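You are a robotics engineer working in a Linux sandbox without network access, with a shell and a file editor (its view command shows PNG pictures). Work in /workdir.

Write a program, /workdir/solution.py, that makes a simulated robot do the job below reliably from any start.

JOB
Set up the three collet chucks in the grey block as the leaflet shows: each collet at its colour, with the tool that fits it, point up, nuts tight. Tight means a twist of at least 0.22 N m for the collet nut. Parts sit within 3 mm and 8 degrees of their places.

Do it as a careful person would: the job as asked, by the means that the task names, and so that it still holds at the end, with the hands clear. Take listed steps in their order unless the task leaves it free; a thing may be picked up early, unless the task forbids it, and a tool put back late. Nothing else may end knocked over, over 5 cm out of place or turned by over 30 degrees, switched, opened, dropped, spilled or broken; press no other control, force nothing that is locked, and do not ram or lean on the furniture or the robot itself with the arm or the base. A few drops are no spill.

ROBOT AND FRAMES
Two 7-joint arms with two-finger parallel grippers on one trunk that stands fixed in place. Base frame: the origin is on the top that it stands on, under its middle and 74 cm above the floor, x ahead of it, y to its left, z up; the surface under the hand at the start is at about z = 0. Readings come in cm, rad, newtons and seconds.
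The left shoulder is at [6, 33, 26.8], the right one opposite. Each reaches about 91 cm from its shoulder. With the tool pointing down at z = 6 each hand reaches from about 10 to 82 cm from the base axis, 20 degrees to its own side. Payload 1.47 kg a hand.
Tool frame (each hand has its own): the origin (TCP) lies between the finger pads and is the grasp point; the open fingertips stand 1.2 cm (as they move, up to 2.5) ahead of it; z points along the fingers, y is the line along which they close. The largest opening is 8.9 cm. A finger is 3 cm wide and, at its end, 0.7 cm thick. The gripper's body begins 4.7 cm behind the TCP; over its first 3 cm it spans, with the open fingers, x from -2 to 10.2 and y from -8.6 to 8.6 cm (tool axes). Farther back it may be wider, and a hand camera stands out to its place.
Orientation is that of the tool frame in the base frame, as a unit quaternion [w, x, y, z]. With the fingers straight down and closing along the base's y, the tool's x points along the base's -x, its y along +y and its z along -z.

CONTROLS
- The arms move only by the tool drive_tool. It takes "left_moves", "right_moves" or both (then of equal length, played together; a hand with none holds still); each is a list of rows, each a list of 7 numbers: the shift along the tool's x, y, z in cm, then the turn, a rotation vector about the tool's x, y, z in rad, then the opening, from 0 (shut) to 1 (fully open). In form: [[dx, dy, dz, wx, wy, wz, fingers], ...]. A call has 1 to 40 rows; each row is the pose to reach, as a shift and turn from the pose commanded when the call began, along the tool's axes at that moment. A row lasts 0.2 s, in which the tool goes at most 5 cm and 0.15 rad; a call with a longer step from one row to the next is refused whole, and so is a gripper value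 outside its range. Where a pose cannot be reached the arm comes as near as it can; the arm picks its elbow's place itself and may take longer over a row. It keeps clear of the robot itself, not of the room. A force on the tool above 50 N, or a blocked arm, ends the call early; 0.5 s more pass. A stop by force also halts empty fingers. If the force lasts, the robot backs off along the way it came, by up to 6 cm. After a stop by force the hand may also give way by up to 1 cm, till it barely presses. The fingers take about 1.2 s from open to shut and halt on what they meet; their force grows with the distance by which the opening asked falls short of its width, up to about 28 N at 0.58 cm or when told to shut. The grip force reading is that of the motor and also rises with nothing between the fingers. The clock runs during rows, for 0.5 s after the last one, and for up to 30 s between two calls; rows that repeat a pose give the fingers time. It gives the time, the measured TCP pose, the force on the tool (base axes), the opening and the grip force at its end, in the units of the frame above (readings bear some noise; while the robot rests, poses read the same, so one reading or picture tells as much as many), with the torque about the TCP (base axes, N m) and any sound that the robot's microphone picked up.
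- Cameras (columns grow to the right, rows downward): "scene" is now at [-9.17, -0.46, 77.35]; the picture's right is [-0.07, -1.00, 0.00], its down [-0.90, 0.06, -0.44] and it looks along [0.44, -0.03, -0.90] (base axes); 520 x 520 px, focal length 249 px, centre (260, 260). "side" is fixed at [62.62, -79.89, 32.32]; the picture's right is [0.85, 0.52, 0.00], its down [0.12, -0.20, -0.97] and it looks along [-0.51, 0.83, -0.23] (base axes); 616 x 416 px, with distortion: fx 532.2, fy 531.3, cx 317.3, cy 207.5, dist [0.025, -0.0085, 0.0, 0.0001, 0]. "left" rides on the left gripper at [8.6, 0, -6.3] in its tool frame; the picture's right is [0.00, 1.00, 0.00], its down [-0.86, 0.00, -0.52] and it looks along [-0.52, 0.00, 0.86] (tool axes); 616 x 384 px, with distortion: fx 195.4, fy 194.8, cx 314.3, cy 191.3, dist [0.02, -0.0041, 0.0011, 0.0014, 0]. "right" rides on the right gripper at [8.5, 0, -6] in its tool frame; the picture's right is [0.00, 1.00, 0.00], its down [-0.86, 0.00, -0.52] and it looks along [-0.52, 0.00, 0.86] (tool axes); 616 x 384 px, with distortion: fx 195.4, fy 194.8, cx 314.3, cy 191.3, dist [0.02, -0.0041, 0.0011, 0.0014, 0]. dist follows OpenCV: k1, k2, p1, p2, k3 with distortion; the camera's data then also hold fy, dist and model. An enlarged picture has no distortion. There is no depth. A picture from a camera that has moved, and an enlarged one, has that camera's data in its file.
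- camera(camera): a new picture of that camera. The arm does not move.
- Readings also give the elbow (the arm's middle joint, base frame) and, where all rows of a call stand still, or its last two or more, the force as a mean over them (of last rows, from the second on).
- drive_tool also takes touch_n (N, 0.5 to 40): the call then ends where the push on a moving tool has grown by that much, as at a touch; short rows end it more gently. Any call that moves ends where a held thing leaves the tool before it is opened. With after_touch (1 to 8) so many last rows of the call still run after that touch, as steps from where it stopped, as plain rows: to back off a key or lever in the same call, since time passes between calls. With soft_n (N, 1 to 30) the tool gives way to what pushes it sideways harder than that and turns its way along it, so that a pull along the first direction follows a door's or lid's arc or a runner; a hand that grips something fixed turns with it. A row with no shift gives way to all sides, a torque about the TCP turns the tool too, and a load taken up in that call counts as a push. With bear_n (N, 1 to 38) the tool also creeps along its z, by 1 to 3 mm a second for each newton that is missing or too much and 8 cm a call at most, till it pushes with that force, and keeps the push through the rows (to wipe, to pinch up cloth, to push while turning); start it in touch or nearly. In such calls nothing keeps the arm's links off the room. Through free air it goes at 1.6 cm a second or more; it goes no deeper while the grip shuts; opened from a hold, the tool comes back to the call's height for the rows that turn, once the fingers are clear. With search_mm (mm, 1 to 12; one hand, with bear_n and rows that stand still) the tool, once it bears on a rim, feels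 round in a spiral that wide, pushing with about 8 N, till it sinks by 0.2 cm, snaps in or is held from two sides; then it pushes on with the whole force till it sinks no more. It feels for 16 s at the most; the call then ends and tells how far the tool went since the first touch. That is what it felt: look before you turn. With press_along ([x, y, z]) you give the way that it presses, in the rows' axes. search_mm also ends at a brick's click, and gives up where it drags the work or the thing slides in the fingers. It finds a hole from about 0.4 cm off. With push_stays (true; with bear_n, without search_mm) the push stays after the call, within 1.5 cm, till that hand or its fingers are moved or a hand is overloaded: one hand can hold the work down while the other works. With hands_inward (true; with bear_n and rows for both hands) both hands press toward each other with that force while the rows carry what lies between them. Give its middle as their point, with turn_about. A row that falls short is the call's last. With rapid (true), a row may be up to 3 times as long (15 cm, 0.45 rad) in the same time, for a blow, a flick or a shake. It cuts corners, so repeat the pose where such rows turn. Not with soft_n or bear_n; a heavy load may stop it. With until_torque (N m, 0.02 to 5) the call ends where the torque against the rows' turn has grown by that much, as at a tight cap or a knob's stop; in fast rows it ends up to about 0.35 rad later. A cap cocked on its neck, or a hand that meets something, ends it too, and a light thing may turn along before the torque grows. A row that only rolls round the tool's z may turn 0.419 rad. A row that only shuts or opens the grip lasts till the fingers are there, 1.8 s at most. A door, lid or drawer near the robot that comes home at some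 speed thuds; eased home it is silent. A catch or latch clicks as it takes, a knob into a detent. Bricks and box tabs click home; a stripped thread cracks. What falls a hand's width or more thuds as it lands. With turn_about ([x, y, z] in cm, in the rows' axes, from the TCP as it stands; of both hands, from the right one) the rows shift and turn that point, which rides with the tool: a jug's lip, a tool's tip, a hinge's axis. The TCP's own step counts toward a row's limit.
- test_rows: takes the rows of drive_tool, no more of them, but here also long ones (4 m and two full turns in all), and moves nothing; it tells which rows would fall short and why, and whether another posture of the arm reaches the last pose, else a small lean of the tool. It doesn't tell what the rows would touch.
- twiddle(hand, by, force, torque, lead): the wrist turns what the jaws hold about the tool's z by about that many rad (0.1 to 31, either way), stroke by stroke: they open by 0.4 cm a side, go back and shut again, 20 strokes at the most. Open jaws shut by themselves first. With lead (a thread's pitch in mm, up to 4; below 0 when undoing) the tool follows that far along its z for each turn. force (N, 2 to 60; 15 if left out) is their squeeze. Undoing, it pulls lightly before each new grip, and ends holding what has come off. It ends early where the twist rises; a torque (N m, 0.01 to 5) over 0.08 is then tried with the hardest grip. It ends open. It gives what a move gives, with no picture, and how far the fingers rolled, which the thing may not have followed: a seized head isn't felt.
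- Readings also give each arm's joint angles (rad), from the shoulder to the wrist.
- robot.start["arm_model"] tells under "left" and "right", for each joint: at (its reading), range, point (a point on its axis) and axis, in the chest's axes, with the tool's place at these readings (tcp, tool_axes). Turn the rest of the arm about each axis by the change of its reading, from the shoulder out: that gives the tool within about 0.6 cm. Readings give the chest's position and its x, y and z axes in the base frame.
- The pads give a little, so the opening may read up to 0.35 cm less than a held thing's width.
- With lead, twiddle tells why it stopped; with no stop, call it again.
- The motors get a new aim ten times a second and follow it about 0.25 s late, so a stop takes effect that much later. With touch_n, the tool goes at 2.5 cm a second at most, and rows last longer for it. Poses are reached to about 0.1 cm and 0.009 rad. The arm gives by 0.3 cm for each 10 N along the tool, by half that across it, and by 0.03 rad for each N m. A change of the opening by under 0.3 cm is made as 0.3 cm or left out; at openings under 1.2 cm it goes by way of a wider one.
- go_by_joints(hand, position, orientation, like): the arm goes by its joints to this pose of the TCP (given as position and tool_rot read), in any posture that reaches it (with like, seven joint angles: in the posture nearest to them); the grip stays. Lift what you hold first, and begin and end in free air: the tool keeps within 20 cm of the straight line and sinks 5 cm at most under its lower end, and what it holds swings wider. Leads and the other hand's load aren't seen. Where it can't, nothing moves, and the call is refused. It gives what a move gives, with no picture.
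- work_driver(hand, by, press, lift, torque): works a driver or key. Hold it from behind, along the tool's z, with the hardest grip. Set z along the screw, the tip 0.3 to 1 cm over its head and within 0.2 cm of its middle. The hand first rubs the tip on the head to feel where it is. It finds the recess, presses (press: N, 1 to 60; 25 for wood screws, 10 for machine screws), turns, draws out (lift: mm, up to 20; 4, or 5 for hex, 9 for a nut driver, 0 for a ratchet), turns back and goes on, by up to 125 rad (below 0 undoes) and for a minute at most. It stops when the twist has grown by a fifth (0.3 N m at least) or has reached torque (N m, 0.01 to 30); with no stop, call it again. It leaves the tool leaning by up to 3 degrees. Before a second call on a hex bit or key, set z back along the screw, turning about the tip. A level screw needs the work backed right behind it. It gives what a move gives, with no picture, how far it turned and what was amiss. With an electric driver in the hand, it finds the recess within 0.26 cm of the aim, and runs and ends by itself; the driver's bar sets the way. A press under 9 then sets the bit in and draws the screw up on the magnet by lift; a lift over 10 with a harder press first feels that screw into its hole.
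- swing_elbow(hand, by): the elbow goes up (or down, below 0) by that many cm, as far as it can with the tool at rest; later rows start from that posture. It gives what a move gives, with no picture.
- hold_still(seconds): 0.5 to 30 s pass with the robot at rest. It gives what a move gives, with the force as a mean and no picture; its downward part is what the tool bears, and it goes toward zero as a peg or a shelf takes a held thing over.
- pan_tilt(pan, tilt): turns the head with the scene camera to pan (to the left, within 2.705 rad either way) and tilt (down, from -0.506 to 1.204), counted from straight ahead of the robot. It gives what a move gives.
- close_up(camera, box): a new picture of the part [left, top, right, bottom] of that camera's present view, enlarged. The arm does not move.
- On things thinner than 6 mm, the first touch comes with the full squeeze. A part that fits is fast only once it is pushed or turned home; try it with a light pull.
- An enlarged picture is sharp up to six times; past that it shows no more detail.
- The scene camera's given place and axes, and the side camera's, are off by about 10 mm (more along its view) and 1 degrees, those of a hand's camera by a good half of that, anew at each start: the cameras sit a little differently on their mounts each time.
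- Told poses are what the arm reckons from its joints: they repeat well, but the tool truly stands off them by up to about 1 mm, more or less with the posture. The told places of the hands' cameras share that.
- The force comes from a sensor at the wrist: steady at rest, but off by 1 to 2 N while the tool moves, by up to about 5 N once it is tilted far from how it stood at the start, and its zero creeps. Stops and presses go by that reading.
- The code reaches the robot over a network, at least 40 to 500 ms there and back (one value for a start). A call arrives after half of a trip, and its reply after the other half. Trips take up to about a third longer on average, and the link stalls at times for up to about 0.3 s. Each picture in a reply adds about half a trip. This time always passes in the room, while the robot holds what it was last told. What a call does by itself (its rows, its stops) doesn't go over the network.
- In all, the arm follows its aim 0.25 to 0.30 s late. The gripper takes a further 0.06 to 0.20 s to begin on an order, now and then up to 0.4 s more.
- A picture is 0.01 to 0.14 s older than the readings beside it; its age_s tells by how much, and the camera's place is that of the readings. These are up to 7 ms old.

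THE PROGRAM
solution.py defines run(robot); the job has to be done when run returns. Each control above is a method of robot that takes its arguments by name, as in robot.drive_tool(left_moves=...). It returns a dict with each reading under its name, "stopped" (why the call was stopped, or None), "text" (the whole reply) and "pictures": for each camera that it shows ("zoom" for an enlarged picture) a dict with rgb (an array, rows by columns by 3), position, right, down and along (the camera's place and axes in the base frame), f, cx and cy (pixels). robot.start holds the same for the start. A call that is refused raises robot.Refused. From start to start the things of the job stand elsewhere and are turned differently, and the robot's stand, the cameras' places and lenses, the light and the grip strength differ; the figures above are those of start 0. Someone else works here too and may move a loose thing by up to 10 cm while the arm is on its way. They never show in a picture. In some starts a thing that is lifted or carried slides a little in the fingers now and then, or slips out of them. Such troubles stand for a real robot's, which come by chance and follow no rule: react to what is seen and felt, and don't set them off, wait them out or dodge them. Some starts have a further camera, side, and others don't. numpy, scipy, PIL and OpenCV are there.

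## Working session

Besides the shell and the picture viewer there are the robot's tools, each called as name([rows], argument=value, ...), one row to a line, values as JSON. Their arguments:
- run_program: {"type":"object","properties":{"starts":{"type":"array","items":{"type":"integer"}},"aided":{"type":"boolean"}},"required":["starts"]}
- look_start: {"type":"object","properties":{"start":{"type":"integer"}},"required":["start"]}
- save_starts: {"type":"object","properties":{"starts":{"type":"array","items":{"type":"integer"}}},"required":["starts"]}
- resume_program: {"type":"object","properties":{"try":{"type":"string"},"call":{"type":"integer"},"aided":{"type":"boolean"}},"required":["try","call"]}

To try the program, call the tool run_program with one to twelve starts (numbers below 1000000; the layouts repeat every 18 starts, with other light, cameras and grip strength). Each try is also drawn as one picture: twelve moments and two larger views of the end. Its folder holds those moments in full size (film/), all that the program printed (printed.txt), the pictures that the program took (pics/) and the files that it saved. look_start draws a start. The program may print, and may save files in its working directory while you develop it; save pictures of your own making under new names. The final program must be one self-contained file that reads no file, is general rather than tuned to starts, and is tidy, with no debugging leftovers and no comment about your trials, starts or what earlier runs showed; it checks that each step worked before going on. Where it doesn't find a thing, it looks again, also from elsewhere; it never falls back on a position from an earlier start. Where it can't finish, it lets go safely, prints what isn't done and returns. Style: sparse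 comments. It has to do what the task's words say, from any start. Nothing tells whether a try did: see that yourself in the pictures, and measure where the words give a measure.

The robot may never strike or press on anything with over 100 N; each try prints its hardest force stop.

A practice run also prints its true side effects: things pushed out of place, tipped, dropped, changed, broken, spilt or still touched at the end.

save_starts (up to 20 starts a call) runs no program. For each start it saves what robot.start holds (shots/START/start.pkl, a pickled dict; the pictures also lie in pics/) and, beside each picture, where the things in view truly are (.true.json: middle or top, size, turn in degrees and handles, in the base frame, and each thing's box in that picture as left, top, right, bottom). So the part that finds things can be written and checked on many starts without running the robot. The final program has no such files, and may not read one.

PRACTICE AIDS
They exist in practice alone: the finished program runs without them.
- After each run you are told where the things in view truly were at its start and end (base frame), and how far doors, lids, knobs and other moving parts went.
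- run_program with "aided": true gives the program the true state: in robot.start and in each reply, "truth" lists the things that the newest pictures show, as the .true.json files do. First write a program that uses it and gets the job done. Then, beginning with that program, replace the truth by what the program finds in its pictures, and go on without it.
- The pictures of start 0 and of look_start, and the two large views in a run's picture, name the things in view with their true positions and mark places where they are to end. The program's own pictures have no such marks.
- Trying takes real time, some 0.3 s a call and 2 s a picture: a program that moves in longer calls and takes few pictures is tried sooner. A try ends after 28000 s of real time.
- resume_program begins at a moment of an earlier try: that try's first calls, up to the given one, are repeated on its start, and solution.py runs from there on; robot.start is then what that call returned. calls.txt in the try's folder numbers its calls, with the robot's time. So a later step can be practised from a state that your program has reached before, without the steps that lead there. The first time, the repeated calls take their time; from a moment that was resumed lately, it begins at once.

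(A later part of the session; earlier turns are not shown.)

```bash
cd /workdir; cat src/g_world.py
```

```text
# ---------------------------------------------------------------- keeping track of the things

class Thing:
    """A shape at pose T, known to about error cm. It rests on the table unless it has a holder."""

    def __init__(self, shape, T, error=0.1, holder=None, merit=0.0):
        self.shape, self.T, self.error, self.holder = shape, T, error, holder
        self.merit, self.support = merit, 0.0

    middle = property(lambda self: apply(self.T, self.shape.middle))
    axis = property(lambda self: self.T[:3, 2])
    upright = property(lambda self: self.T[2, 2] > 0.9)

    def solids(self, doubt=1.0):
        return [Solid(self.T @ T, half, min(self.error, doubt)) for T, half in self.shape.bulk]


def stances(shape, view, spot, floor):
    """Groups of poses in which a shape can rest at that height with its key material at that pixel, and their odds."""
    def placed(turn):
        T = shape.settled(pose(turn=turn), floor) if shape.round else pose(turn=turn)
        anchor = apply(T, shape.anchor)
        return shifted(T, view.at_height(spot, anchor[2]) - anchor)

    if not shape.round:
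        yaws = range(0, 180, 6) if shape.key == WOOD else range(-40, 41, 5)
        return [(1, [placed(rot(Z * rad(yaw))) for yaw in yaws])]
    lean = rot(Y * rad(80 if shape is CHUCK else 90))
    groups = [(0.95 if shape is CHUCK else 0.8, [placed(rot(Z * rad(half + yaw)) @ lean) for yaw in range(0, 180, 15)])
              for half in (0, 180)]
    spins = range(0, 180, 15) if shape is CHUCK else [0]
    groups.append((0.8 if shape in TOOLS else 1, [placed(rot(Z * rad(spin))) for spin in spins]))
    return groups + ([(0.8, [placed(rot(X * np.pi))])] if shape is NUT or shape in COLLETS else [])


class World:
    def __init__(self):
        self.things, self.in_rack, self.fallen = [], list(TOOLS), set()
        self.confirmed, self.earlier, self.doubted, self.last_seen = [], [], [], {}
        self.due = {shape: shape.count for shape in [BLOCK, LEAFLET, CARRIER, RACK, CHUCK, NUT] + COLLETS + TOOLS}

    def every(self, shape):
        return [thing for thing in self.things if thing.shape is shape]

    def missing(self, shape):
        return len(self.every(shape)) < self.due[shape]

    def expect_in_rack(self, shape, there):
        self.in_rack = [tool for tool in TOOLS if (there if tool is shape else tool in self.in_rack)]

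    def forget(self, thing):
        self.things = [t for t in self.things if thing not in (t, t.holder)]
        self.doubted.append(thing)
        self.last_seen[thing.shape] = thing.middle

    def solids(self, *left_out):
        return [solid for thing in self.things if thing not in left_out for solid in thing.solids()]

    @property
    def centre(self):
        """The middle of the work: the grey block, once it has been found."""
        return next((block.T[:3, 3] for block in self.every(BLOCK)), np.array([28.0, -8, 0]))

    def inset(self, points):
        """How far inside the bench's edge the points lie."""
        return ((40.5, 68) - np.abs(points - self.centre - 6 * X)[..., :2]).min(-1)

    def backdrop(self, view, *left_out):
        """The material that each pixel should show without those things."""
        image = np.where(self.inset(view.ground) > 0, TABLE, UNKNOWN).astype(np.uint8)
        things = [thing for thing in self.things if thing not in left_out]
        for thing in sorted(things, key=lambda t: (t.shape.round, -norm(t.middle - view.T[:3, 3]))):
            if thing.shape in (BLOCK, LEAFLET):
                rim = thing.shape.paint(np.zeros_like(image), view, thing.T, 1)
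                image[cv2.dilate(rim, np.ones((7, 7))) > 0] = UNKNOWN if thing.shape is LEAFLET else SLATE
            if thing.shape is not LEAFLET:
                thing.shape.paint(image, view, thing.T)
        image[view.blocked] = UNKNOWN
        return image

    def masks(self, view, thing):
        """What lies behind the thing in this picture, and what hides it."""
        eye = view.T[:3, 3]
        sight = np.linspace(eye, thing.middle, 20)
        in_the_way = [solid for solid in view.robot if solid.distance(sight).min() < thing.shape.span + 1]
        hidden = view.covered(in_the_way).astype(np.uint8)
        for other in self.things:
            if other is not thing and other.shape.round and norm(other.middle - eye) < norm(thing.middle - eye):
                other.shape.paint(hidden, view, other.T, 1)
        return self.backdrop(view, thing), cv2.dilate(hidden, np.ones((5, 5))) > 0

    def screened(self, thing, eye):
        """The share of a part that the blocks hide from the eye. The leaflet is hidden unless it faces the eye."""
        if thing.shape is LEAFLET:
            return float(unit(eye - thing.middle) @ thing.T[:3, :3] @ (-0.88, 0, 0.47) < 0.35)
        points = apply(thing.T, thing.shape.corners[::5])
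        points = points[points[:, 2] > sum(self.berth(thing.shape, thing.T))]
        rays = np.linspace(points, points + 15 * unit(eye - points), 16, axis=1)[:, 1:]
        screens = [solid for t in self.things if t.shape in TOPS for solid in t.solids(0)]
        return (clearance(rays, 0, screens) < 0).mean() if thing.shape.round and len(points) else 0.0

    def berth(self, shape, T):
        """The height that a thing there rests on, and how much of its length is sunk in a hole."""
        for stand in self.things if shape.round else []:
            x, y, _ = apply(inverse(stand.T) @ T, shape.middle)
            half_x, half_y, top = TOPS.get(stand.shape, (0, 0, 0))
            if abs(x) < half_x and abs(y) < half_y:
                if T[2, 2] > 0.9 and stand.shape is CARRIER and shape is CHUCK:
                    return 0.6, 4.8
                if T[2, 2] > 0.9 and stand.shape is RACK and shape in TOOLS and np.hypot(x, wrap(y, RACK_PITCH)) < 0.5:
                    return 0.5, 2.5
                return top * (shape in self.fallen), 0.0
        return 0.0, 0.0

    def floors(self, shape, view, spot):
        """The heights that a thing seen at that pixel may rest on; one that has fallen may lie on top of another."""
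        stands = [(t, TOPS[t.shape][2]) for t in self.things if shape in self.fallen and t.shape in TOPS]
        return [0.0] + [top for t, top in stands
                        if clearance(view.at_height(spot, top + shape.span)[None], 0, t.solids(), 9) < 2 * shape.span]

    def refine(self, thing, view, reach):
        """Fits a resting thing's pose to the picture's edges. Gives the share of its outline that they bear out."""
        shape, start, middle = thing.shape, thing.T, thing.middle
        lying = abs(start[2, 2]) < 0.9
        floor, sunk = self.berth(shape, start)
        across = unit(np.cross(Z, thing.axis))

        def moved(p):
            T = turned(turned(start, thing.axis * p[4], middle), Z * p[2] + across * p[3], middle)
            T = shifted(T, (p[0], p[1], 0))
            return shape.settled(T, floor) if shape.round else T

        spread = (1, 1, 0.2 * (lying or shape is CHUCK or not shape.round), *[0.15 * (lying and shape is CHUCK)] * 2)
        shown = LYING_CHUCK if lying and shape is CHUCK else shape.cut(sunk)
        masks = self.masks(view, thing)
        p, support = fit(view, shown, moved, spread, reach, masks)
        thing.T = moved(p)
        if lying and shape in TOOLS:
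            thing.T = point_forward(view, shape, thing.T)
        if shape is NUT and support > 0.4:
            thing.T = hollow_end_down(view, thing.T, masks[1])
        for other in self.things:
            if other.holder is thing:
                other.T = thing.T @ inverse(start) @ other.T
        return support

    def register(self, view):
        """Makes a picture and the grey block agree; the less certain one gives way more."""
        for block in self.every(BLOCK):
            known, error = block.T, view.error_at(block.middle)
            if view.inside(view.project(block.middle)) and self.refine(block, view, 0.3 + error + block.error) > 0.5:
                weight = block.error ** 2 / (block.error ** 2 + error ** 2)
                turn, eye = swing(known[:3, 0], block.T[:3, 0]), view.T[:3, 3]
                known = turned(shifted(known, weight * (block.T - known)[:3, 3]), weight * turn, block.middle)
                block.error = min(block.error, max(0.8 * error, np.sqrt(weight) * error))
                view.T = turned(view.T, swing(unit(block.middle - eye), unit(apply(known, BLOCK.middle) - eye)), eye)
            block.T = known

    def observe(self, view):
        """Brings what is known up to date with a picture. Things seen better than before are found afresh."""
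        self.register(view)
        self.confirmed, self.earlier = [], []
        for thing in [t for t in self.things if not t.holder and t.shape is not BLOCK]:
            if not view.inside(view.project(thing.middle), -view.scale(thing.middle) * thing.shape.span / 2):
                continue
            error = view.error_at(thing.middle)
            match = Evidence(view, self.backdrop(view, thing)).match(thing.shape, [thing.T], 0.3 + error + thing.error)
            if match.seen > (0.45 if thing.shape is LEAFLET else 0.85) and self.screened(thing, view.T[:3, 3]) < 0.5:
                moved = norm(match.T - thing.T) > 0.5 + error + thing.error
                if match.share < 0.15 and match.bare > 0.5 or match.share < -0.05:
                    self.things.remove(thing)
                    self.last_seen[thing.shape] = thing.middle
                elif match.share < 0.3 or error < 0.8 * thing.error or moved:
                    self.things.remove(thing)
                    self.earlier.append(thing)
                else:
                    self.confirmed.append(thing)
        for shapes in ALIKE:
            self.discover(view, shapes)
            for thing in [t for t in self.earlier if t.shape in shapes]:
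                if self.missing(thing.shape) and all(norm(t.middle - thing.middle) > thing.shape.radius
                                                     for t in self.things if t.shape in shapes):
                    self.things.append(thing)
            if RACK in shapes:
                self.stock_rack(view)

    def stock_rack(self, view):
        """Puts the tools that have not been taken yet in the drill block's holes."""
        rack = next((thing for thing in self.confirmed if thing.shape is RACK), None)
        if not rack or not self.in_rack:
            return
        holes = [rack.T @ pose((0, k * RACK_PITCH, 0.5)) for k in (-1, 0, 1)]
        earlier = [thing for thing in self.things if thing.shape in self.in_rack]
        self.things = [thing for thing in self.things if thing not in earlier]
        evidence = Evidence(view, self.backdrop(view))
        shares = {shape: np.array([evidence.match(shape, [T], 0.2).share for T in holes])
                  for shape in self.in_rack + [BORE]}
        for tool in earlier:
            shares[tool.shape] += [0.6 * tool.merit * (norm((tool.T - T)[:3, 3]) < 2) for T in holes]
        order = max(itertools.permutations(range(3)),
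                    key=lambda holes: sum(shares[shape][k] for shape, k in zip(self.in_rack + [BORE] * 2, holes)))
        for shape, k in zip(self.in_rack, order):
            if shape in self.fallen and shares[BORE][k] > max(0.3, shares[shape][k]):
                self.expect_in_rack(shape, False)
            else:
                self.things.append(Thing(shape, holes[k], rack.error, rack, shares[shape][k]))

    def discover(self, view, shapes):
        """Adds the things of these shapes (with one key material) that the picture shows and that were not expected."""
        missing = [s for s in shapes if self.missing(s) and s not in self.in_rack]
        shapes = [s for s in shapes if s in missing or self.due[s] and s not in TOOLS + [BLOCK, LEAFLET]]
        if not shapes:
            return
        evidence = Evidence(view, self.backdrop(view))
        for spot in evidence.spots(shapes[0], 4 + 3 * len(shapes), 0.07 if missing else 0.3):
            thing = self.explain(view, evidence, shapes, spot)
            if thing and sum(t.shape is thing.shape and norm(t.middle - thing.middle) < 2.5 for t in self.doubted) < 2:
                if not self.missing(thing.shape):
                    stale = [t for t in self.every(thing.shape) if t not in self.confirmed and not t.holder]
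                    if not stale or thing.support < 0.7:
                        continue
                    self.things.remove(min(stale, key=lambda t: norm(t.middle - thing.middle)))
                self.things.append(thing)
                self.confirmed.append(thing)
                evidence = Evidence(view, self.backdrop(view))

    def has_room(self, thing):
        """Tells whether a thing can be there, given those that are sure; chucks and tools may stand in their stands."""
        def nested(a, b):
            return a.upright and b.shape is (CARRIER if a.shape is CHUCK else RACK if a.shape in self.in_rack else None)

        sure = [t for t in self.things if t in self.confirmed or t.holder or t.shape in (BLOCK, LEAFLET)]
        solids = [solid for t in sure if not (nested(t, thing) or nested(thing, t)) for solid in t.solids(0)]
        return clearance(thing.middle + np.outer((-0.3, 0, 0.3), thing.axis * thing.shape.length), 0, solids) > 0

    def explain(self, view, evidence, shapes, spot):
        """The thing that best accounts for what the picture shows at that spot, if any does."""
        matches = []
        for shape in shapes:
            again = [(1.05, [t.T]) for t in self.earlier if t.shape is shape
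                     and norm(view.project(apply(t.T, shape.anchor)) - spot) < 0.5 * shape.span * view.scale(t.middle)]
            anew = [group for floor in self.floors(shape, view, spot) for group in stances(shape, view, spot, floor)]
            for odds, poses in again + anew:
                match = evidence.match(shape, poses, 0.3 * shape.span + 0.4 * np.ptp(shape.keyed, axis=0).max())
                if match.share > 0.1:
                    T = shape.settled(match.T, self.berth(shape, match.T)[0]) if shape.round else match.T
                    match = evidence.match(shape, [T], 0.15 * shape.span)
                    if match.share > 0.25 and match.seen > (0.25 if shape is LEAFLET else 0.75):
                        matches.append((odds, match))
        best, top = None, max([odds * match.gain for odds, match in matches], default=0)
        for odds, match in matches:
            if odds * match.gain < 0.65 * top:
                continue
            shape = match.shape
            thing = Thing(shape, match.T, view.error_at(apply(match.T, shape.middle)) + 0.5 * (1 - match.seen))
            thing.support = self.refine(thing, view, 0.12 * shape.span)
            thing.merit = odds * match.gain * thing.support
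            least = 0.45 if shape.round else 0.35 if shape is LEAFLET else 0.57
            plain = thing.support > least and thing.support + min(match.share, 0.8) - match.clutter > 0.8
            possible = self.has_room(thing) and self.screened(thing, view.T[:3, 3]) < 0.6
            if plain and possible and (best is None or thing.merit > best.merit):
                best = thing
        return best
```

```bash
cd /workdir; sed -n 1,350p src/h_job.py
```

```text
# ---------------------------------------------------------------- planning looks and grips

AIRSPACE = 10.0  # hands travel above this, since loose things may have been moved
PLAY = 1.6  # how much wider than a part the fingers open
GRID = np.stack(np.meshgrid(np.arange(-8, 73, 4), np.arange(-96, 97, 4), [0], indexing="ij"), -1)[:, :, 0].astype(float)
NUT_TIGHT = 9.57  # height of a tight nut's foot
TWIST, THREAD_PITCH = 0.35, 1.5  # N m, mm

# seat and entry: heights of the part's foot when it is home and when it begins to go in; drop: how far it may fall home
Part = namedtuple("Part", "shape seat entry drop")
# the fingers end at low along the part, which is that wide between the levels in span
Hold = namedtuple("Hold", "cost low span width pitches")


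class Socket:
    """One place in the grey block, with the parts that go there in their order."""

    def __init__(self, k):
        self.name, self.y = ("red", "blue", "yellow")[k], SOCKETS[k]
        self.parts = [Part(CHUCK, 0.62, BLOCK_TOP, 1.5), Part(COLLETS[k], 7.85, 10.22, 1.2),
                      Part(TOOLS[k], 6.6, 11.25, 3.0), Part(NUT, 10.06, 15.4, 1.0)]
        self.filled, self.tight, self.stack, self.vain_searches = 0, False, None, 0

    part = property(lambda self: self.parts[self.filled])

    def shape(self):
        """What shows of the parts that are in."""
        tool, nut = self.parts[2:]
        shown = [(part.shape, part.seat, part.entry) for part in self.parts[:self.filled]]
        if self.filled == 4:
            foot = NUT_TIGHT if self.tight else nut.seat
            shown = [shown[0], (NUT, foot, 0), (tool.shape, tool.seat, foot + NUT.length)]
        return Shape("stack", DARK, [(material, corners + foot * Z, normal) for shape, foot, level in shown
                                     for material, corners, normal in shape.above(level - foot)])


def look_routes(hand, point, distance, radius, solids, slant):
    """Poses from which the hand's camera sees the point, best at that slant (degrees) from the vertical."""
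    routes = []
    angles = (15, 15), (30, 30), (0, 12), (0, 30), (30, 12), (45, 25), (45, 10), (-15, 30), (-30, 25)
    for yaw, (pitch, off), stretch in itertools.product(range(0, 360, 30), angles, (1, 1.25, 1.6)):
        R = facing(rad(yaw), rad(pitch))
        eye = point - stretch * distance * R @ (-np.sin(rad(off)), 0, np.cos(rad(off)))
        cost = abs(abs(off - pitch) - slant) / 15 + abs(pitch) / 90 + 3 * (stretch - 1)
        routes.append(Route(cost, [pose(eye - R @ hand.camera.mount[:3, 3], R)], tag=eye))
    spots = point + 0.6 * radius * np.array([0 * X, 0 * X, X, Y, -X, -Y]) + Z
    sights = np.array([np.linspace(route.tag, spots, 14, axis=1)[:, :-2] for route in routes])
    hidden = clearance(sights, 0.8, solids + hand.arm(1) + hand.other.body() + POLE) < 0
    return [route.dearer(4 * share) for route, share in zip(routes, hidden.mean(1))]


def lean(T):
    """The angle between the fingers and straight down."""
    return angle_between(T[:3, 2], -Z)


def pitch_of(axis):
    """The pitch of a hand that holds a part upright whose axis, in the tool frame, is this."""
    return np.arctan2(axis[0], -axis[2])


def descent(cost, G, width, load=EMPTY, rise=0.0, tag=None, way=Z, play=PLAY):
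    """The route that comes down from the airspace to G, straight or along a slanting way."""
    rise = max(rise, AIRSPACE + 1.4 - lowest_point(G, width, load))
    return Route(cost, [shifted(G, way / way[2] * rise), G], width + play, tag)


def holds(shape, lying, cramped=False):
    usual, square = (0, 15, 30, 40, 50, 60), (75, 90)
    if shape is CHUCK and lying:
        return [Hold(0, 4.6, (4.8, 6.7), 4.5, (30, 40, 50, 60, 80)), Hold(1, 1.6, (3.6, 4.8), 3.1, (70, 80, 90)),
                Hold(1, 7.2, (6.7, 9.4), 3.05, (30, 45, 60) * cramped)]
    if shape is CHUCK:
        return [Hold(0, 6.9, (6.7, 9.4), 3.05, usual)]
    if shape is NUT:
        return [Hold(0, 0.2 if lying else 0.5, (0, 1.8), 3.7, usual + square * lying)]
    if shape in TOOLS and lying:
        return [Hold(abs(low - 3.8) / 2, low, (0, 8.4), 2 * shape.radius, square + (30, 45, 60) * cramped)
                for low in (3.8, 2.2, 5.4, 7)[:4 if cramped else 2]]
    if shape in TOOLS:
        return [Hold(0, 5.5, (0, 8.4), 2 * shape.radius, usual)]
    return [Hold(0, 1.4 if lying else 2.2, (0.7, 3.4), 1.95, usual + square * lying),
            Hold(2, None, (0.7, 3.4), 1.95, (30, 40, 50, 60) * (cramped and not lying))]


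def grip_pose(R, foot, axis, hold, floor=0.0):
    """The tool pose, turned as R, that holds a part so. With no low, the pads' upper corners pinch its top."""
    pitch = pitch_of(R.T @ axis)
    side, sin, cos = 1 if pitch >= 0 else -1, abs(np.sin(pitch)), np.cos(pitch)
    low, inset = hold.low, np.interp(np.degrees(abs(pitch)), (0, 15, 55, 90), (1.5, 1.05, 0, -1))
    if low is None:
        low, inset = hold.span[1] - 0.6 - 3 * sin, 3 * cos - 0.45
    tip = tip_reach(hold.width)
    G = pose(foot + axis * low - R @ (side * (inset * cos - 1.5), 0, tip + inset * sin), R)
    corners = [(x, y, tip) for x in (-1.5, 1.5) for y in (-hold.width / 2 - PLAY, hold.width / 2 + PLAY)]
    return shifted(G, Z * max(0, floor + 0.15 - apply(G, corners)[:, 2].min()))


def grip_routes(thing, cramped):
    """Routes down to the grips on a thing, with the holds as tags. For a cramped place there are awkward ones too."""
    shape, floor = thing.shape, apply(thing.T, thing.shape.corners)[:, 2].min()
    lying, inverted = bool(abs(thing.axis[2]) < 0.7), thing.axis[2] < -0.7
    ends = [(thing.T[:3, 3], thing.axis), (apply(thing.T, Z * shape.length), -thing.axis)]
    ends = ends if lying and cramped and shape is not CHUCK else [ends[int(inverted)]]
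    rolls = (0, 12, -12, 24, -24)[:5 if shape is CHUCK or cramped and shape not in TOOLS else 1]
    yaws = [half + roll for half in (0, 180) for roll in rolls] if lying else range(0, 360, 15)
    asides = (0, 0.7, -0.7)[:3 if cramped and thing.upright else 1]
    routes = []
    for (foot, axis), hold in itertools.product(ends, holds(shape, lying, cramped)):
        frame = rot(Z * bearing(axis)) @ rot(Y * angle_between(Z, axis)) if lying else np.eye(3)
        levels = np.linspace(*hold.span, 60)
        for yaw, pitch, aside in itertools.product(yaws, {*hold.pitches, *-np.array(hold.pitches)}, asides):
            if aside and (abs(pitch) > 30 or hold.low is None):
                continue
            G = grip_pose(frame @ facing(rad(yaw), rad(pitch)), foot + aside * heading(rad(yaw)), axis, hold, floor)
            x, _, z = apply(inverse(G), foot + levels[:, None] * axis).T - np.array([[0], [0], [tip_reach(hold.width)]])
            contact = np.ptp(hold.span) * ((np.abs(x) < 1.5 - abs(aside) / 2) & (z < 0) & (z > -3.5)).mean()
            if lean(G) < rad(62) and contact > 0.4 and not (inverted and abs(pitch) < 30):
                leans = np.abs([np.degrees(lean(G)), 90 - abs(pitch) if inverted else pitch])
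                cost = hold.cost + leans.sum() / 90 + (leans ** 2).sum() / 5000
                cost += 2 * max(0, 1.2 - contact) + 3 * abs(G[2, 1]) + abs(aside)
                for slant in (0, 0.7)[:1 + int(cramped and lean(G) > 0.4 and floor < 0.2)]:
                    way = Z + slant * unit(-G[:3, 2] * (1, 1, 0))
                    way -= (way @ G[:3, 1]) * G[:3, 1]
                    last_steps = np.array([shifted(G, way * k) for k in range(4)])
                    if hand_gap(last_steps, thing.solids(0), hold.width + 0.5).min() > 0:
                        load = shape.balls(inverse(G) @ thing.T)
                        routes += [descent(cost + slant + 2 * (PLAY - play), G, hold.width, load, 0, hold, way, play)
                                   for play in (PLAY, 0.7)[:1 + cramped]]
    return routes


def drag_routes(thing, solids, awkwardness):
    """Routes that set the shut fingertips on a part and draw it to a handier place, a lying one lengthwise."""
    balls, corners = thing.shape.balls(thing.T), apply(thing.T, thing.shape.corners)
    crest = corners[corners[:, 2] > corners[:, 2].max() - 0.08]
    crest = (crest.min(0) + crest.max(0)) / 2
    lying, pulls = abs(thing.axis[2]) < 0.7, []
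    for angle, length in itertools.product(rad(range(0, 360, 30)), (4, 8, 12)):
        pull = length * heading(bearing(thing.axis) + angle)
        gaps = clearance(balls[:, :3] + np.linspace(0, pull, 9)[:, None], balls[:, 3], solids, 8).clip(max=8)
        if gaps.min() > min(gaps[0], 0.3) - 0.2:
            cost = length / 8 + (8 - gaps[-1]) / 2 + 3 * lying * abs(np.sin(angle))
            pulls.append((cost + awkwardness(thing.middle + pull) - awkwardness(thing.middle), pull))
    pulls, routes = sorted(pulls, key=lambda pull: pull[0])[:8], []
    for (cost, pull), yaw, pitch in itertools.product(pulls, range(0, 360, 30), (0, 25, 45, 60, -30)):
        R = facing(rad(yaw), rad(pitch))
        G = pose(crest - R @ (-1.5 * np.sign(pitch), 0, tip_reach(0)), R)
        routes.append(Route(cost + abs(pitch) / 45, descent(0, G, 0).poses + [shifted(G, pull)], 0))
    return routes


def likeliest_grip(believed, seen, length, eye, pivot):
    """Weighs a part's pose as seen from the eye against no slip, a slide, a tilt about the pivot, or both."""
    ends, across, centre = np.outer((0, length), Z), pivot[:3, 1], pivot[:3, 3]
    axis = believed[:3, 2]
    aside = np.cross(across, axis)
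    model, observed = [], []
    for before, after in zip(apply(believed, ends), apply(seen, ends)):
        ray = unit(before - eye)
        for sense in (np.cross(across, ray) / 0.08, ray / 0.35):
            model.append(np.array([aside, axis, np.cross(across, before - centre)]) @ sense)
            observed.append((after - before) @ sense)
    model, options = np.array(model), []
    for odds, spread in ((0.8, (0.06, 0.08, 0.006)), (0.08, (0.06, 0.6, 0.006)), (0.08, (0.06, 0.08, 0.15)),
                         (0.04, (0.4, 0.6, 0.25))):
        prior = np.diag(spread) ** 2
        scatter = model @ prior @ model.T + np.eye(4)
        weighted = np.linalg.solve(scatter, observed)
        surprise = (weighted @ observed + np.linalg.slogdet(scatter)[1]) / 2
        options.append((np.log(odds) - surprise, prior @ model.T @ weighted))
    p = max(options, key=lambda option: option[0])[1]
    spin = rotvec(seen[:3, :3] @ believed[:3, :3].T) @ axis
    T = turned(turned(believed, 0.5 * spin * axis, believed[:3, 3]), across * p[2], centre)
    return shifted(T, p[0] * aside + p[1] * axis)


# ---------------------------------------------------------------- the job

class Job:
    def __init__(self, robot):
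        readings = dict(robot.start)
        left, right = self.hands = [Hand(robot, name, readings) for name in ("left", "right")]
        left.other, right.other = right, left
        self.world, self.sockets = World(), [Socket(k) for k in range(3)]
        self.hand, self.parked, self.way_up = right, [], Z
        self.stands = POLE + left.chain.column + right.chain.column
        self.eyes, self.slants = deque(maxlen=8), itertools.cycle((0, 20, 0, 35, 20))
        self.taken_from, self.tried_grips = None, []
        self.bare = np.zeros(GRID.shape[:2], np.float32)

    def do(self):
        self.search(lambda: not any(self.world.missing(shape) for shape in self.world.due), None, 10)
        if not self.world.every(BLOCK):
            raise Trouble("the grey block was not found")
        for stage in range(4):
            for socket in self.sockets * 3:
                if socket.filled == stage:
                    self.fill(socket)
                if socket.filled == 4 and not socket.tight:
                    self.tighten(socket)
            for socket in self.sockets:
                if socket.filled == stage:
                    raise Trouble(f"the {socket.part.shape.name} could not be set in at {socket.name}")

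    def undone(self):
        return ([f"{part.shape.name} at {s.name}" for s in self.sockets for part in s.parts[s.filled:]]
                + [f"tightening at {s.name}" for s in self.sockets if not s.tight])

    # -- getting about

    def obstacles(self, *left_out):
        wall = [Solid(pose(self.world.centre + (66, 0, 50)), (20, 150, 60))]
        unseen = [Solid(pose((68, 0, 13)), (22, 90, 14))] if self.world.missing(LEAFLET) else []
        return self.world.solids(self.hand.held, *left_out) + wall + unseen

    def airspace(self, *left_out):
        return self.obstacles(*left_out) + [Solid(pose((35, 0, 0)), (45, 90, AIRSPACE))]

    def hands_for(self, *points):
        """The hands that reach the first point, the best for all the points first."""
        def radii(hand):
            return norm((np.array(points) - hand.chain.base)[:, :2], axis=1)

        def cost(hand):
            return np.abs(radii(hand) - np.clip(radii(hand), 20, 52)).sum() + 4 * (hand is not self.hand)

        return sorted([hand for hand in self.hands if radii(hand)[0] < 76], key=cost)

    def awkwardness(self, spots, hand):
        """The cost of leaving a part at these spots for that hand: too near, too far, or at the bench's edge."""
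        radius = norm((spots - hand.chain.base)[..., :2], axis=-1)
        return (np.maximum(0, 28 - radius) / 5 + np.maximum(0, radius - 50) / 8
                + np.maximum(0, 22 - self.world.inset(spots)) / 4)

    def park(self, hand):
        side = np.sign(hand.chain.base[1])
        routes = [Route(0.05 * (x - 8), [pose((x, side * 68, 32), facing(rad(yaw)))])
                  for x in (8, 20) for yaw in (0, 180, 90, -90)]
        if hand not in self.parked and hand.go(routes, self.airspace()):
            self.parked.append(hand)

    def use(self, hand):
        self.park(hand.other)
        self.hand, self.parked = hand, [h for h in self.parked if h is not hand]

    def rise(self, by=0.0):
        """Takes the hand up the way it came down, into the airspace and clear of what reaches into that."""
        hand, way, self.way_up = self.hand, self.way_up, Z
        heights = max(by, AIRSPACE + 1.4 - lowest_point(hand.aim, hand.width, hand.load)) + np.arange(8)
        ends = np.array([shifted(hand.aim, way * height) for height in heights])
        by = heights[np.argmax(hand_gap(ends, self.world.solids(hand.held), hand.width, hand.load) > 0.5)]
        if by > 0.2:
            hand.drive(paced(hand.aim, [shifted(hand.aim, way * by)], step=1.4))

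    # -- looking

    def look(self, point, distance, radius, slant=0, hands=None):
        for hand in hands or self.hands_for(point):
            self.use(hand)
            routes = [route.dearer(1.5 * sum(norm(route.tag - eye) < 11 for eye in self.eyes))
                      for route in look_routes(hand, point, distance, radius, self.world.solids(), slant)]
            if hand.go(routes, self.airspace()):
                if not hand.camera.calibrated:
                    hand.camera.calibrate(point)
                if hand.opening < 1:
                    hand.set_gap(OPENING)
                view = hand.camera.take(around(point, radius))
                self.eyes.append(view.T[:3, 3])
                return view
        return None

    def employ(self, hand, point):
        """Takes up work near that point with a hand whose camera has been calibrated."""
        self.use(hand)
        for _ in range(3):
            if not hand.camera.calibrated:
                self.look(point * (1, 1, 0), 38, 17, hands=[hand])

    def search(self, done, near, looks):
        """Looks over the bench until done() holds: widely or, with a point given, most closely round that."""
        world, wide = self.world, near is None
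        reach = np.min([norm(GRID - hand.chain.base, axis=-1) for hand in self.hands], 0)
        unseen = 1.0 * (reach < 76) * (clearance(GRID[:, :, None] + Z, 0, self.stands) > 0)
        for k in range(looks):
            if done():
                break
            away = norm((GRID - (world.centre if wide else near))[..., :2], axis=-1) / (48 if wide else 20)
            odds = unseen * (world.inset(GRID) > 0) / (1 + away ** 2) ** 2
            point = GRID.reshape(-1, 3)[cv2.GaussianBlur(odds, (0, 0), 3, borderType=cv2.BORDER_CONSTANT).argmax()]
            view = self.look(point, 42 if wide else 36, 22 if wide else 17, next(self.slants) if k > 2 else 0)
            unseen *= np.where(norm(GRID - point, axis=-1) < 14, 0.5, 1)
            if view:
                world.observe(view)
                clear = np.where(world.backdrop(view) == TABLE, view.likeness[TABLE], ~view.blocked)
                clear = cv2.blur(clear.astype(np.float32), (25, 25))
                uv = view.project(GRID + 2 * Z)
                aside = norm((GRID - view.T[:3, 3])[..., :2], axis=-1)
                plain = view.inside(uv, 20) & (lookup(clear, uv) > 0.8) & (aside < 36)
                unseen *= np.where(plain, np.where(aside < 6, 0.3, 0.06), 1)
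                self.bare[plain] = 1
        return done()

    def seat_pose(self, socket, z):
        base = socket.stack.T if socket.stack else self.world.every(BLOCK)[0].T @ pose((0, socket.y, 0))
        return shifted(base, Z * z)

    def locate(self, socket, view):
        """Fits what the socket's next part goes into, and trusts the picture across its rays only."""
        target, frame = socket.stack or self.world.every(BLOCK)[0], self.seat_pose(socket, 0)
        masks = self.world.masks(view, target)
        T, support = fit_pose(view, target.shape, [target.T], frame, (0.3, 0.3, 0, 0, 0, 0.02, 0), 0.45, masks)
        if support > 0.45:
            mouth = frame[:3, 3] + Z * apply(target.T, target.shape.corners)[:, 2].max()
            shift, ray = apply(T @ inverse(target.T), mouth) - mouth, unit(mouth - view.T[:3, 3])
            target.T, target.error = shifted(T, -(ray @ shift) * ray * (1, 1, 0)), 0.1

    # -- taking up and setting down

    def candidates(self, socket):
        """The parts that could go into the socket next, the one to take first at the front."""
        seat = self.seat_pose(socket, 0)[:3, 3]
        things = [t for t in self.world.every(socket.part.shape) if t.holder is socket or t.holder not in self.sockets]
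        return sorted(things, key=lambda t: (t.holder is not socket, t.upright, norm(t.middle - seat)))

    def approach(self, socket):
        """Brings a hand over a part that the socket needs next. Gives the part and the route down to it."""
        world, shape, seat = self.world, socket.part.shape, self.seat_pose(socket, 0)[:3, 3]
        self.search(lambda: not world.missing(LEAFLET), None, 2)
        if not self.search(lambda: self.candidates(socket), world.last_seen.get(shape, seat), 18):
            world.doubted, socket.vain_searches = [], socket.vain_searches + 1
            world.expect_in_rack(shape, True)
            raise Trouble(f"the {shape.name} was not found")
        things = self.candidates(socket)
        hopeful = [t for t in things if sum(norm((G[:3, 3] - t.middle)[:2]) < 5 for G in self.tried_grips) < 4]
        for cramped, direct, thing in itertools.product((False, True), (True, False), hopeful):
            near, routes = self.obstacles(thing), []
            for route in grip_routes(thing, cramped):
                G = route.poses[1]
                if hand_gap(G, near, route.width) > 0 and (shut_gap := hand_gap(G, near, route.tag.width)) > -0.42:
                    tries = sum(norm(G - tried) < 1 for tried in self.tried_grips)
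                    routes.append(route.dearer(2 * tries + 4 * max(0, -shut_gap)))

            def onward(plan):
                grip = inverse(plan.route.poses[1]) @ thing.T
                stance = Stance(plan.route.poses[0], plan.q, plan.route.tag.width, shape.balls(grip))
                ends = (self.seat_routes(socket, grip, stance.width) if direct else
                        self.rest_routes(socket, thing, grip, stance.width))
```

```bash
cd /workdir; sed -n 351,710p src/h_job.py
```

```text
                plans = Planner(self.hand, stance, self.airspace(thing), near).plans(ends, batch=6, effort=7)
                return next((plan.cost for plan in plans), np.inf)

            for hand in self.hands_for(thing.middle, seat) if routes else []:
                self.employ(hand, thing.middle)
                route = hand.go(routes, self.airspace(), near, onward)
                if route:
                    hand.set_gap(route.width)
                    return thing, route
        self.tried_grips = []
        for thing in things:
            if thing.error > 0.2:
                self.look_closely(thing)
            elif thing in world.things and thing.holder is not socket and not self.drag(thing):
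                world.forget(thing)
        raise Trouble(f"the {shape.name} could not be gripped where it was")

    def look_closely(self, thing):
        view = self.look(thing.middle, 21, 11)
        if view:
            self.world.observe(view)
        thing.error = 0.2

    def drag(self, thing):
        """Draws a low part out of a cramped place with the fingertips. Tells whether it did."""
        near = self.obstacles(thing)
        low = np.ptp(apply(thing.T, thing.shape.corners)[:, 2]) < 6
        for hand in self.hands_for(thing.middle) if low else []:
            self.employ(hand, thing.middle)
            routes = drag_routes(thing, near + self.stands, lambda spot: self.awkwardness(spot, hand))
            route = hand.go(routes, self.airspace(), near)
            if route:
                _, start, end = route.poses
                pull = (end - start)[:3, 3]
                hand.set_gap(0)
                hand.feel(shifted(start, 1.5 * Z), shifted(start, -0.5 * Z), step=0.35, touch=3)
                touched = abs(hand.aim[2, 3] - start[2, 3]) < 0.4
                if touched:
                    hand.drive(between(hand.aim, shifted(hand.aim, pull), 0.35, 1), bear_n=5, press_along=hand.downward)
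                    thing.T, thing.error = shifted(thing.T, pull), 2
                self.rise()
                self.look_closely(thing)
                return touched
        return False

    def pick(self, socket):
        """Takes up the socket's next part."""
        thing, route = self.approach(socket)
        hand, world, shape, hold = self.hand, self.world, thing.shape, route.tag
        G, planned = route.poses[1], thing.T
        if thing.holder is not socket:
            world.observe(hand.camera.take(around(thing.middle, 10)))
            thing = min(self.candidates(socket), key=lambda t: norm(t.middle - thing.middle), default=None)
            G = self.regripped(G, planned, thing)
        self.tried_grips.append(G)
        way = (route.poses[0] - route.poses[1])[:3, 3]
        self.way_up = way = way / way[2]
        above = way * max(0, apply(thing.T, shape.corners)[:, 2].max() + 2 - lowest_point(G, route.width))
        if not hand.feel(shifted(G, way * (hand.aim[2, 3] - G[2, 3])), shifted(G, above)):
            raise Trouble(f"something is in the way to the {shape.name}")
        if thing.holder is not socket:
            planned = thing.T
            view = hand.camera.take(around(thing.middle, shape.span + 1))
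            fitted = thing.holder or thing
            if world.refine(fitted, view, 0.35) < 0.5 and world.refine(fitted, view, 0.7) < 0.45:
                world.forget(fitted)
                raise Trouble(f"the {shape.name} is not where it was")
            if shape is CHUCK and not thing.upright:
                thing.T = spun_to_slots(view, thing.T)
            G = self.regripped(G, planned, thing)
        flat = shape in TOOLS and not thing.upright
        hand.feel(shifted(G, above), shifted(G, -0.35 * flat * Z), step=0.35, touch=3)
        if hand.aim[2, 3] > G[2, 3] + 0.3:
            raise Trouble(f"the fingers met something at the {shape.name}")

        hand.set_gap(0)
        world.expect_in_rack(shape, False)
        if not -0.45 < hand.width - hold.width < 0.3:
            hand.set_gap(route.width + 1)
            world.forget(thing)
            raise Trouble(f"the fingers did not close on the {shape.name}")
        grip = inverse(hand.T) @ thing.T
        centre = apply(grip, Z * np.mean(hold.span))
        squared = turned(grip, swing(grip[:3, 2], unit(grip[:3, 2] * (1, 0, 1))), centre)
        hand.hold(thing, shifted(squared, -Y * centre[1]))
        self.taken_from = hand.aim
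        self.rise()

    def regripped(self, G, planned, thing):
        """The grip G, planned for the thing at another pose, moved along with it."""
        if thing:
            middle = apply(planned, thing.shape.middle)
            turn = swing(planned[:3, 2], thing.axis)
            G = shifted(turned(G, Z * turn[2], middle), thing.middle - middle)
            room = hand_gap(G, self.obstacles(thing), self.hand.width)
            if norm(thing.middle - middle) < 1.5 and norm(turn) < 0.25 and room > -0.1:
                return G
        raise Trouble("a part has been moved")

    def measure_grip(self, view):
        """Finds how the held part sits between the fingers."""
        hand, shape, believed = self.hand, self.hand.held.shape, self.hand.held.T
        halves = [(m, np.maximum(corners, (0, -99, -99)), n) for m, corners, n in fingers_shape(hand.width).pieces]
        near_half = Shape("fingers", DARK, halves, [None])
        hidden = cv2.dilate(near_half.paint(view.linkage().astype(np.uint8), view, hand.T, 1), np.ones((7, 7))) > 0
        masks = self.world.backdrop(view, hand.held), hidden
        ends = apply(inverse(hand.T) @ believed, np.linspace(0, shape.length, 30)[:, None] * Z)
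        pivot = hand.T @ pose(ends[norm(ends - Z * (tip_reach(hand.width) - 1.2), axis=1).argmin()])
        tilts = 0, *np.outer((0.1, 0.2, 0.33, 0.5, 0.7), (1, -1)).ravel()
        slips = itertools.product((0, 0.45, 0.9, 1.35, -0.45), tilts)
        starts = [turned(shifted(believed, -Z * slide), pivot[:3, 1] * tilt, pivot[:3, 3])
                  for slide, tilt in sorted(slips, key=lambda slip: abs(slip[0] - 0.2) + 5 * abs(slip[1]))]
        spread = 0.2, 0.05, 0.3, 0.01, 0.05, 0.01, 0.05 * (shape is CHUCK)
        T, support = fit_pose(view, shape, starts[:1], pivot, spread, 0.3, masks, even=True)
        if support < 0.8:
            slipped = fit_pose(view, shape, starts[1:], pivot, spread, 0.3, masks, enough=0.8, even=True)
            T, support = slipped if slipped[1] > support + 0.08 else (T, support)
        tilt = angle_between(T[:3, 2], believed[:3, 2])
        if support > 0.55 + 0.3 * tilt:
            if tilt < 0.3:
                T = likeliest_grip(believed, T, shape.length, view.T[:3, 3], pivot)
            hand.hold(hand.held, inverse(hand.T) @ (hollow_end_down(view, T, hidden) if shape is NUT else T))

    def let_go(self):
        thing = self.hand.disown()
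        self.hand.set_gap(self.hand.width + PLAY)
        return thing

    def rest_routes(self, socket, thing, grip, width):
        """Routes that stand or lay a held thing on a free spot from which it can be taken to the socket."""
        shape, spots, seat = thing.shape, GRID.reshape(-1, 3), self.seat_pose(socket, 0)[:3, 3]
        solids = self.obstacles(thing) + self.stands
        cost = (np.maximum(0, 7 + shape.span - clearance(spots[:, None] + Z, 0, solids, 13)) / 2
                + norm(spots - seat, axis=1) / 30 + 9 * (1 - cv2.blur(self.bare, (3, 3)).ravel())
                + sum(self.awkwardness(spots, hand) for hand in (self.hand, self.hands_for(seat)[0])))
        tilts = ([(0, 80), (0, -80), (0, 0)] if shape is CHUCK else
                 [(0, 90), (0, -90), (3, 60), (3, -60)] if shape in TOOLS else [(0, 0), (3, 90), (3, -90)])
        routes = []
        for k, (extra, tilt), yaw in itertools.product(np.argsort(cost)[:5], tilts, range(0, 360, 45)):
            T = shape.settled(pose(turn=facing(rad(yaw), pitch_of(grip[:3, 2]) + rad(tilt))) @ grip)
            T = shifted(T, spots[k] - apply(T, shape.middle) * (1, 1, 0))
            G = T @ inverse(grip)
            if lean(G) < rad(63):
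                wrists = spots[k] + np.outer((8, 16), unit(T[:3, 2] + Z)) + 3 * Z
                extra += max(0, 5 - clearance(wrists, 5, solids))
                G = shifted(G, Z * max(0, 0.3 - lowest_point(G, width)))
                routes.append(descent(cost[k] - cost.min() + extra + lean(G), G, width, shape.balls(grip)))
        return routes

    def free_hand(self, socket):
        """Gets the hand empty and into the airspace. What it holds is set down, or else put back."""
        hand = self.hand
        self.rise()
        if hand.held:
            self.measure_grip(hand.camera.take(apply(hand.held.T, hand.held.shape.corners)))
            routes = self.rest_routes(socket, hand.held, hand.grip, hand.width)
            routes.append(descent(9, self.taken_from, hand.width, hand.load))
            route = hand.go(routes, self.airspace(), self.obstacles())
            below = shifted(route.poses[1], -Z) if route else shifted(hand.aim, -Z * hand.aim[2, 3])
            hand.feel(below, step=0.35, touch=3)
            thing = self.let_go()
            thing.T, thing.error = thing.shape.settled(thing.T, self.world.berth(thing.shape, thing.T)[0]), 0.7
            self.rise()

    # -- putting in

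    def seat_routes(self, socket, grip, width):
        """Routes that take a part so gripped to its seat, tagged with its spin; a chuck's slots go over the keys."""
        shape, seat, entry, drop = socket.part
        over_seat = self.seat_pose(socket, seat + drop)
        return [descent(2.5 * (shape is CHUCK and spin % 180 > 0), over_seat @ pose(turn=turn) @ inverse(grip),
                        width, shape.balls(grip), entry + 3.5 - seat - drop, turn)
                for spin in range(0, 360, 15) for turn in [rot(Z * rad(spin))]]

    def insert(self, socket):
        """Lowers the held part into its place and lets go of it. Tells whether it was felt to be home."""
        hand, part = self.hand, socket.part
        for _ in range(4):
            route = hand.go(self.seat_routes(socket, hand.grip, hand.width), self.airspace(), self.obstacles())
            if not route:
                raise Trouble(f"the {part.shape.name} has to be taken anew for the {socket.name} place")
            mouth = self.seat_pose(socket, part.entry)[:3, 3]
            view = hand.camera.take(np.vstack([apply(hand.held.T, part.shape.corners + 0.5 * Z), around(mouth, 1.5),
                                               around(mouth * (1, 1, 0) + 7 * Z, 3.5)]))
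            self.measure_grip(view)
            self.locate(socket, view)
            G = self.seat_pose(socket, part.seat) @ pose(turn=route.tag) @ inverse(hand.grip)
            off = inverse(route.poses[1]) @ shifted(G, Z * part.drop)
            if norm(off[:3, 3]) < 1.2 and norm(rotvec(off[:3, :3])) < 0.1:
                keyed = part.shape is CHUCK and abs(route.tag[0, 1]) < 0.1 and hand.width < 4
                short = self.lower(socket, G, keyed)
                if short < part.drop + 0.3:
                    self.let_go().holder = socket
                    self.rise(min(8, part.shape.length + 1.5) if part.shape is not NUT else 8)
                    return abs(short) < 0.25
                self.rise(part.entry + 3 - hand.held.T[2, 3])
        raise Trouble(f"the {part.shape.name} does not go in at {socket.name}")

    def lower(self, socket, G, keyed):
        """Feels the held part down to its seat at G. Gives how far above that it stays; infinite if it slid aside."""
        hand, part = self.hand, socket.part

        def short():
            return hand.held.T[2, 3] - part.seat

        def over(T, rise=0.0):
            return shifted(T, Z * (hand.aim[2, 3] - T[2, 3] + rise))

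        hand.feel(over(G), shifted(G, -Z * 0.6), step=0.3)
        if short() > part.drop + 0.3 and short() < part.entry - part.seat + 0.6:
            hand.drive([hand.aim] * 3, bear_n=6, search_mm=4, press_along=hand.downward)
            if norm((hand.aim - G)[:2, 3]) > 0.65:
                return np.inf
        for angle in (3, -3, 6, -6) if keyed else ():
            if 0.68 < short() < 1.1:
                again = turned(G, Z * rad(angle), self.seat_pose(socket, 0)[:3, 3])
                hand.drive(paced(hand.aim, [over(hand.aim, 0.8), over(again, 0.8)], 0.6, 0.05))
                hand.feel(shifted(again, -Z * 0.6), step=0.25)
        return short()

    def sight(self, socket, part, view, felt_home):
        """Where a picture shows the part standing in the socket, and how well it bears that out."""
        shape, seat = part.shape, self.seat_pose(socket, part.seat)
        shown = 3.5 if felt_home and shape in TOOLS else 1.2
        top = shape.cut({CHUCK: 4.75, NUT: 0}.get(shape, shape.length - shown))
        rises = [0] if felt_home else (0, 0.83) if shape is CHUCK else np.arange(0, part.entry - part.seat, 0.5)
        thing = next((t for t in self.world.every(shape) if t.holder is socket), None) or Thing(shape, seat)
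        spread = 0.04, 0.04, 0.03 if felt_home else 0.3, 0, 0, 0, 0.1 * (shape is CHUCK)
        masks = self.world.masks(view, thing)
        T, support = fit_pose(view, top, [shifted(seat, Z * z) for z in rises], seat, spread, 0.25, masks, 0.8)
        if T[2, 3] > part.seat + 0.25 and shape in (CHUCK, NUT):
            T = spun_to_slots(view, T) if shape is CHUCK else hollow_end_down(view, T, masks[1])
        return T, support

    def examine(self, socket, part, felt_home=False):
        """Looks at a part in the socket, from elsewhere too unless it is plainly home. Gives its pose, or None."""
        top = self.seat_pose(socket, part.seat + part.shape.length)[:3, 3]
        best, points = (None, 0.5), np.vstack([around(top - z * Z, 3.2) for z in (0, 3)])
        for k in range(4):
            view = self.look(top - Z, 21, 6, 50) if k else self.hand.camera.take(points)
            if view:
                T, support = self.sight(socket, part, view, felt_home and k < 2)
                if support > 0.6 and T[2, 3] < part.seat + 0.25:
                    return T
                best = max(best, (T, support), key=lambda seen: seen[1])
                if k and best[1] > 0.6 and (part.shape is CHUCK or k > 1):
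                    break
        return best[0]

    def confirm(self, socket, felt_home):
        """Checks that the socket's next part is home, and counts it as done."""
        part, world = socket.part, self.world
        T = self.examine(socket, part, felt_home)
        world.things = [t for t in world.things if not (t.shape is part.shape and t.holder is socket)]
        if T is None:
            world.last_seen[part.shape] = self.seat_pose(socket, 0)[:3, 3]
            raise Trouble(f"the {part.shape.name} is not in its place")
        if T[2, 3] > part.seat + 0.25:
            world.things.append(Thing(part.shape, T, holder=socket))
            raise Trouble(f"the {part.shape.name} stands too high")
        world.due[part.shape] -= 1
        socket.filled, socket.vain_searches, self.tried_grips = socket.filled + 1, 0, []
        if socket.stack:
            socket.stack.shape = socket.shape()
        else:
            socket.stack = Thing(socket.shape(), self.seat_pose(socket, 0), holder=socket)
            world.things.append(socket.stack)

    def fill(self, socket):
        """Tries to get the socket's next part seated."""
        may_be_in, self.world.doubted = False, []
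        for _ in range(7):
            searches = socket.vain_searches
            if searches > 3:
                break
            try:
                self.free_hand(socket)
                if may_be_in:
                    return self.confirm(socket, False)
                self.pick(socket)
                return self.confirm(socket, self.insert(socket))
            except Trouble as trouble:
                print(f"{socket.name}: {trouble}")
                may_be_in = socket.vain_searches > searches
                if isinstance(trouble, Lost):
                    may_be_in = norm((trouble.thing.middle - self.seat_pose(socket, 0)[:3, 3])[:2]) < 3
                    self.give_up_on(trouble.thing)

    def give_up_on(self, thing):
        """Takes note of a part that has slipped out, and gets the hand clear of it."""
        world = self.world
        world.forget(thing)
        world.fallen.add(thing.shape)
        world.expect_in_rack(thing.shape, any(norm((rack.middle - thing.middle)[:2]) < 6 for rack in world.every(RACK)))
        self.hand.set_gap(OPENING / 2)
        self.rise(5)
        self.hand.rest(2)

    def twist(self, socket, by):
        """Grips the socket's nut and turns it on or, below 0, back. Tells whether it has come tight."""
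        nut, hold = socket.parts[3], holds(NUT, False)[0]
        seat = self.seat_pose(socket, nut.seat)[:3, 3]
        routes = [descent(0, grip_pose(facing(rad(yaw)), seat, Z, hold), hold.width, rise=7.5)
                  for yaw in range(0, 360, 15)]
        for hand in self.hands_for(seat):
            self.employ(hand, seat)
            route = hand.go(routes, self.airspace(), self.obstacles(socket.stack))
            if route:
                break
        else:
            raise Trouble(f"the nut at {socket.name} is out of reach")
        hand.set_gap(route.width)
        self.locate(socket, hand.camera.take(np.vstack([around(seat + z * Z, 3) for z in (-3.5, 3)])))
        off, why = self.seat_pose(socket, nut.seat)[:3, 3] - seat, None
        if hand.feel(*[shifted(T, off) for T in route.poses]):
            for _ in range(3 if by > 0 else 1):
                why = why or hand.call("twiddle", hand=hand.name, by=by, force=25, torque=TWIST,
                                       lead=THREAD_PITCH * np.sign(by))["stopped"]
                hand.aim = hand.T
            hand.set_gap(route.width)
        self.rise(7.5)
        return "torque asked for" in (why or "")

    def tighten(self, socket):
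        """Tries to run the nut down and twist it tight. One that binds too high is backed off."""
        for _ in range(2):
            try:
                self.rise()
                if self.twist(socket, 25):
                    T = self.examine(socket, socket.parts[3]._replace(seat=NUT_TIGHT))
                    socket.tight = T is not None and T[2, 3] < NUT_TIGHT + 0.3
                    if socket.tight:
                        socket.stack.shape = socket.shape()
                        return
                    self.twist(socket, -10)
            except Trouble as trouble:
                print(f"{socket.name}: {trouble}")

    def withdraw(self):
        """Sets down what is still held, and takes both hands clear."""
        socket = next((socket for socket in self.sockets if not socket.tight), self.sockets[0])
        for step, argument in [(self.free_hand, socket)] * 2 + [(self.park, self.hand), (self.park, self.hand.other)]:
            try:
                step(argument)
            except (Trouble, self.hand.robot.Refused) as trouble:
                print(f"While withdrawing: {trouble}.")


def run(robot):
    job = Job(robot)
    try:
        job.do()
    except (Trouble, robot.Refused) as trouble:
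        print(f"Stopped: {trouble}.")
    job.withdraw()
    print("Not done: " + ", ".join(job.undone()) + "." if job.undone() else "All three chucks are set up.")
```

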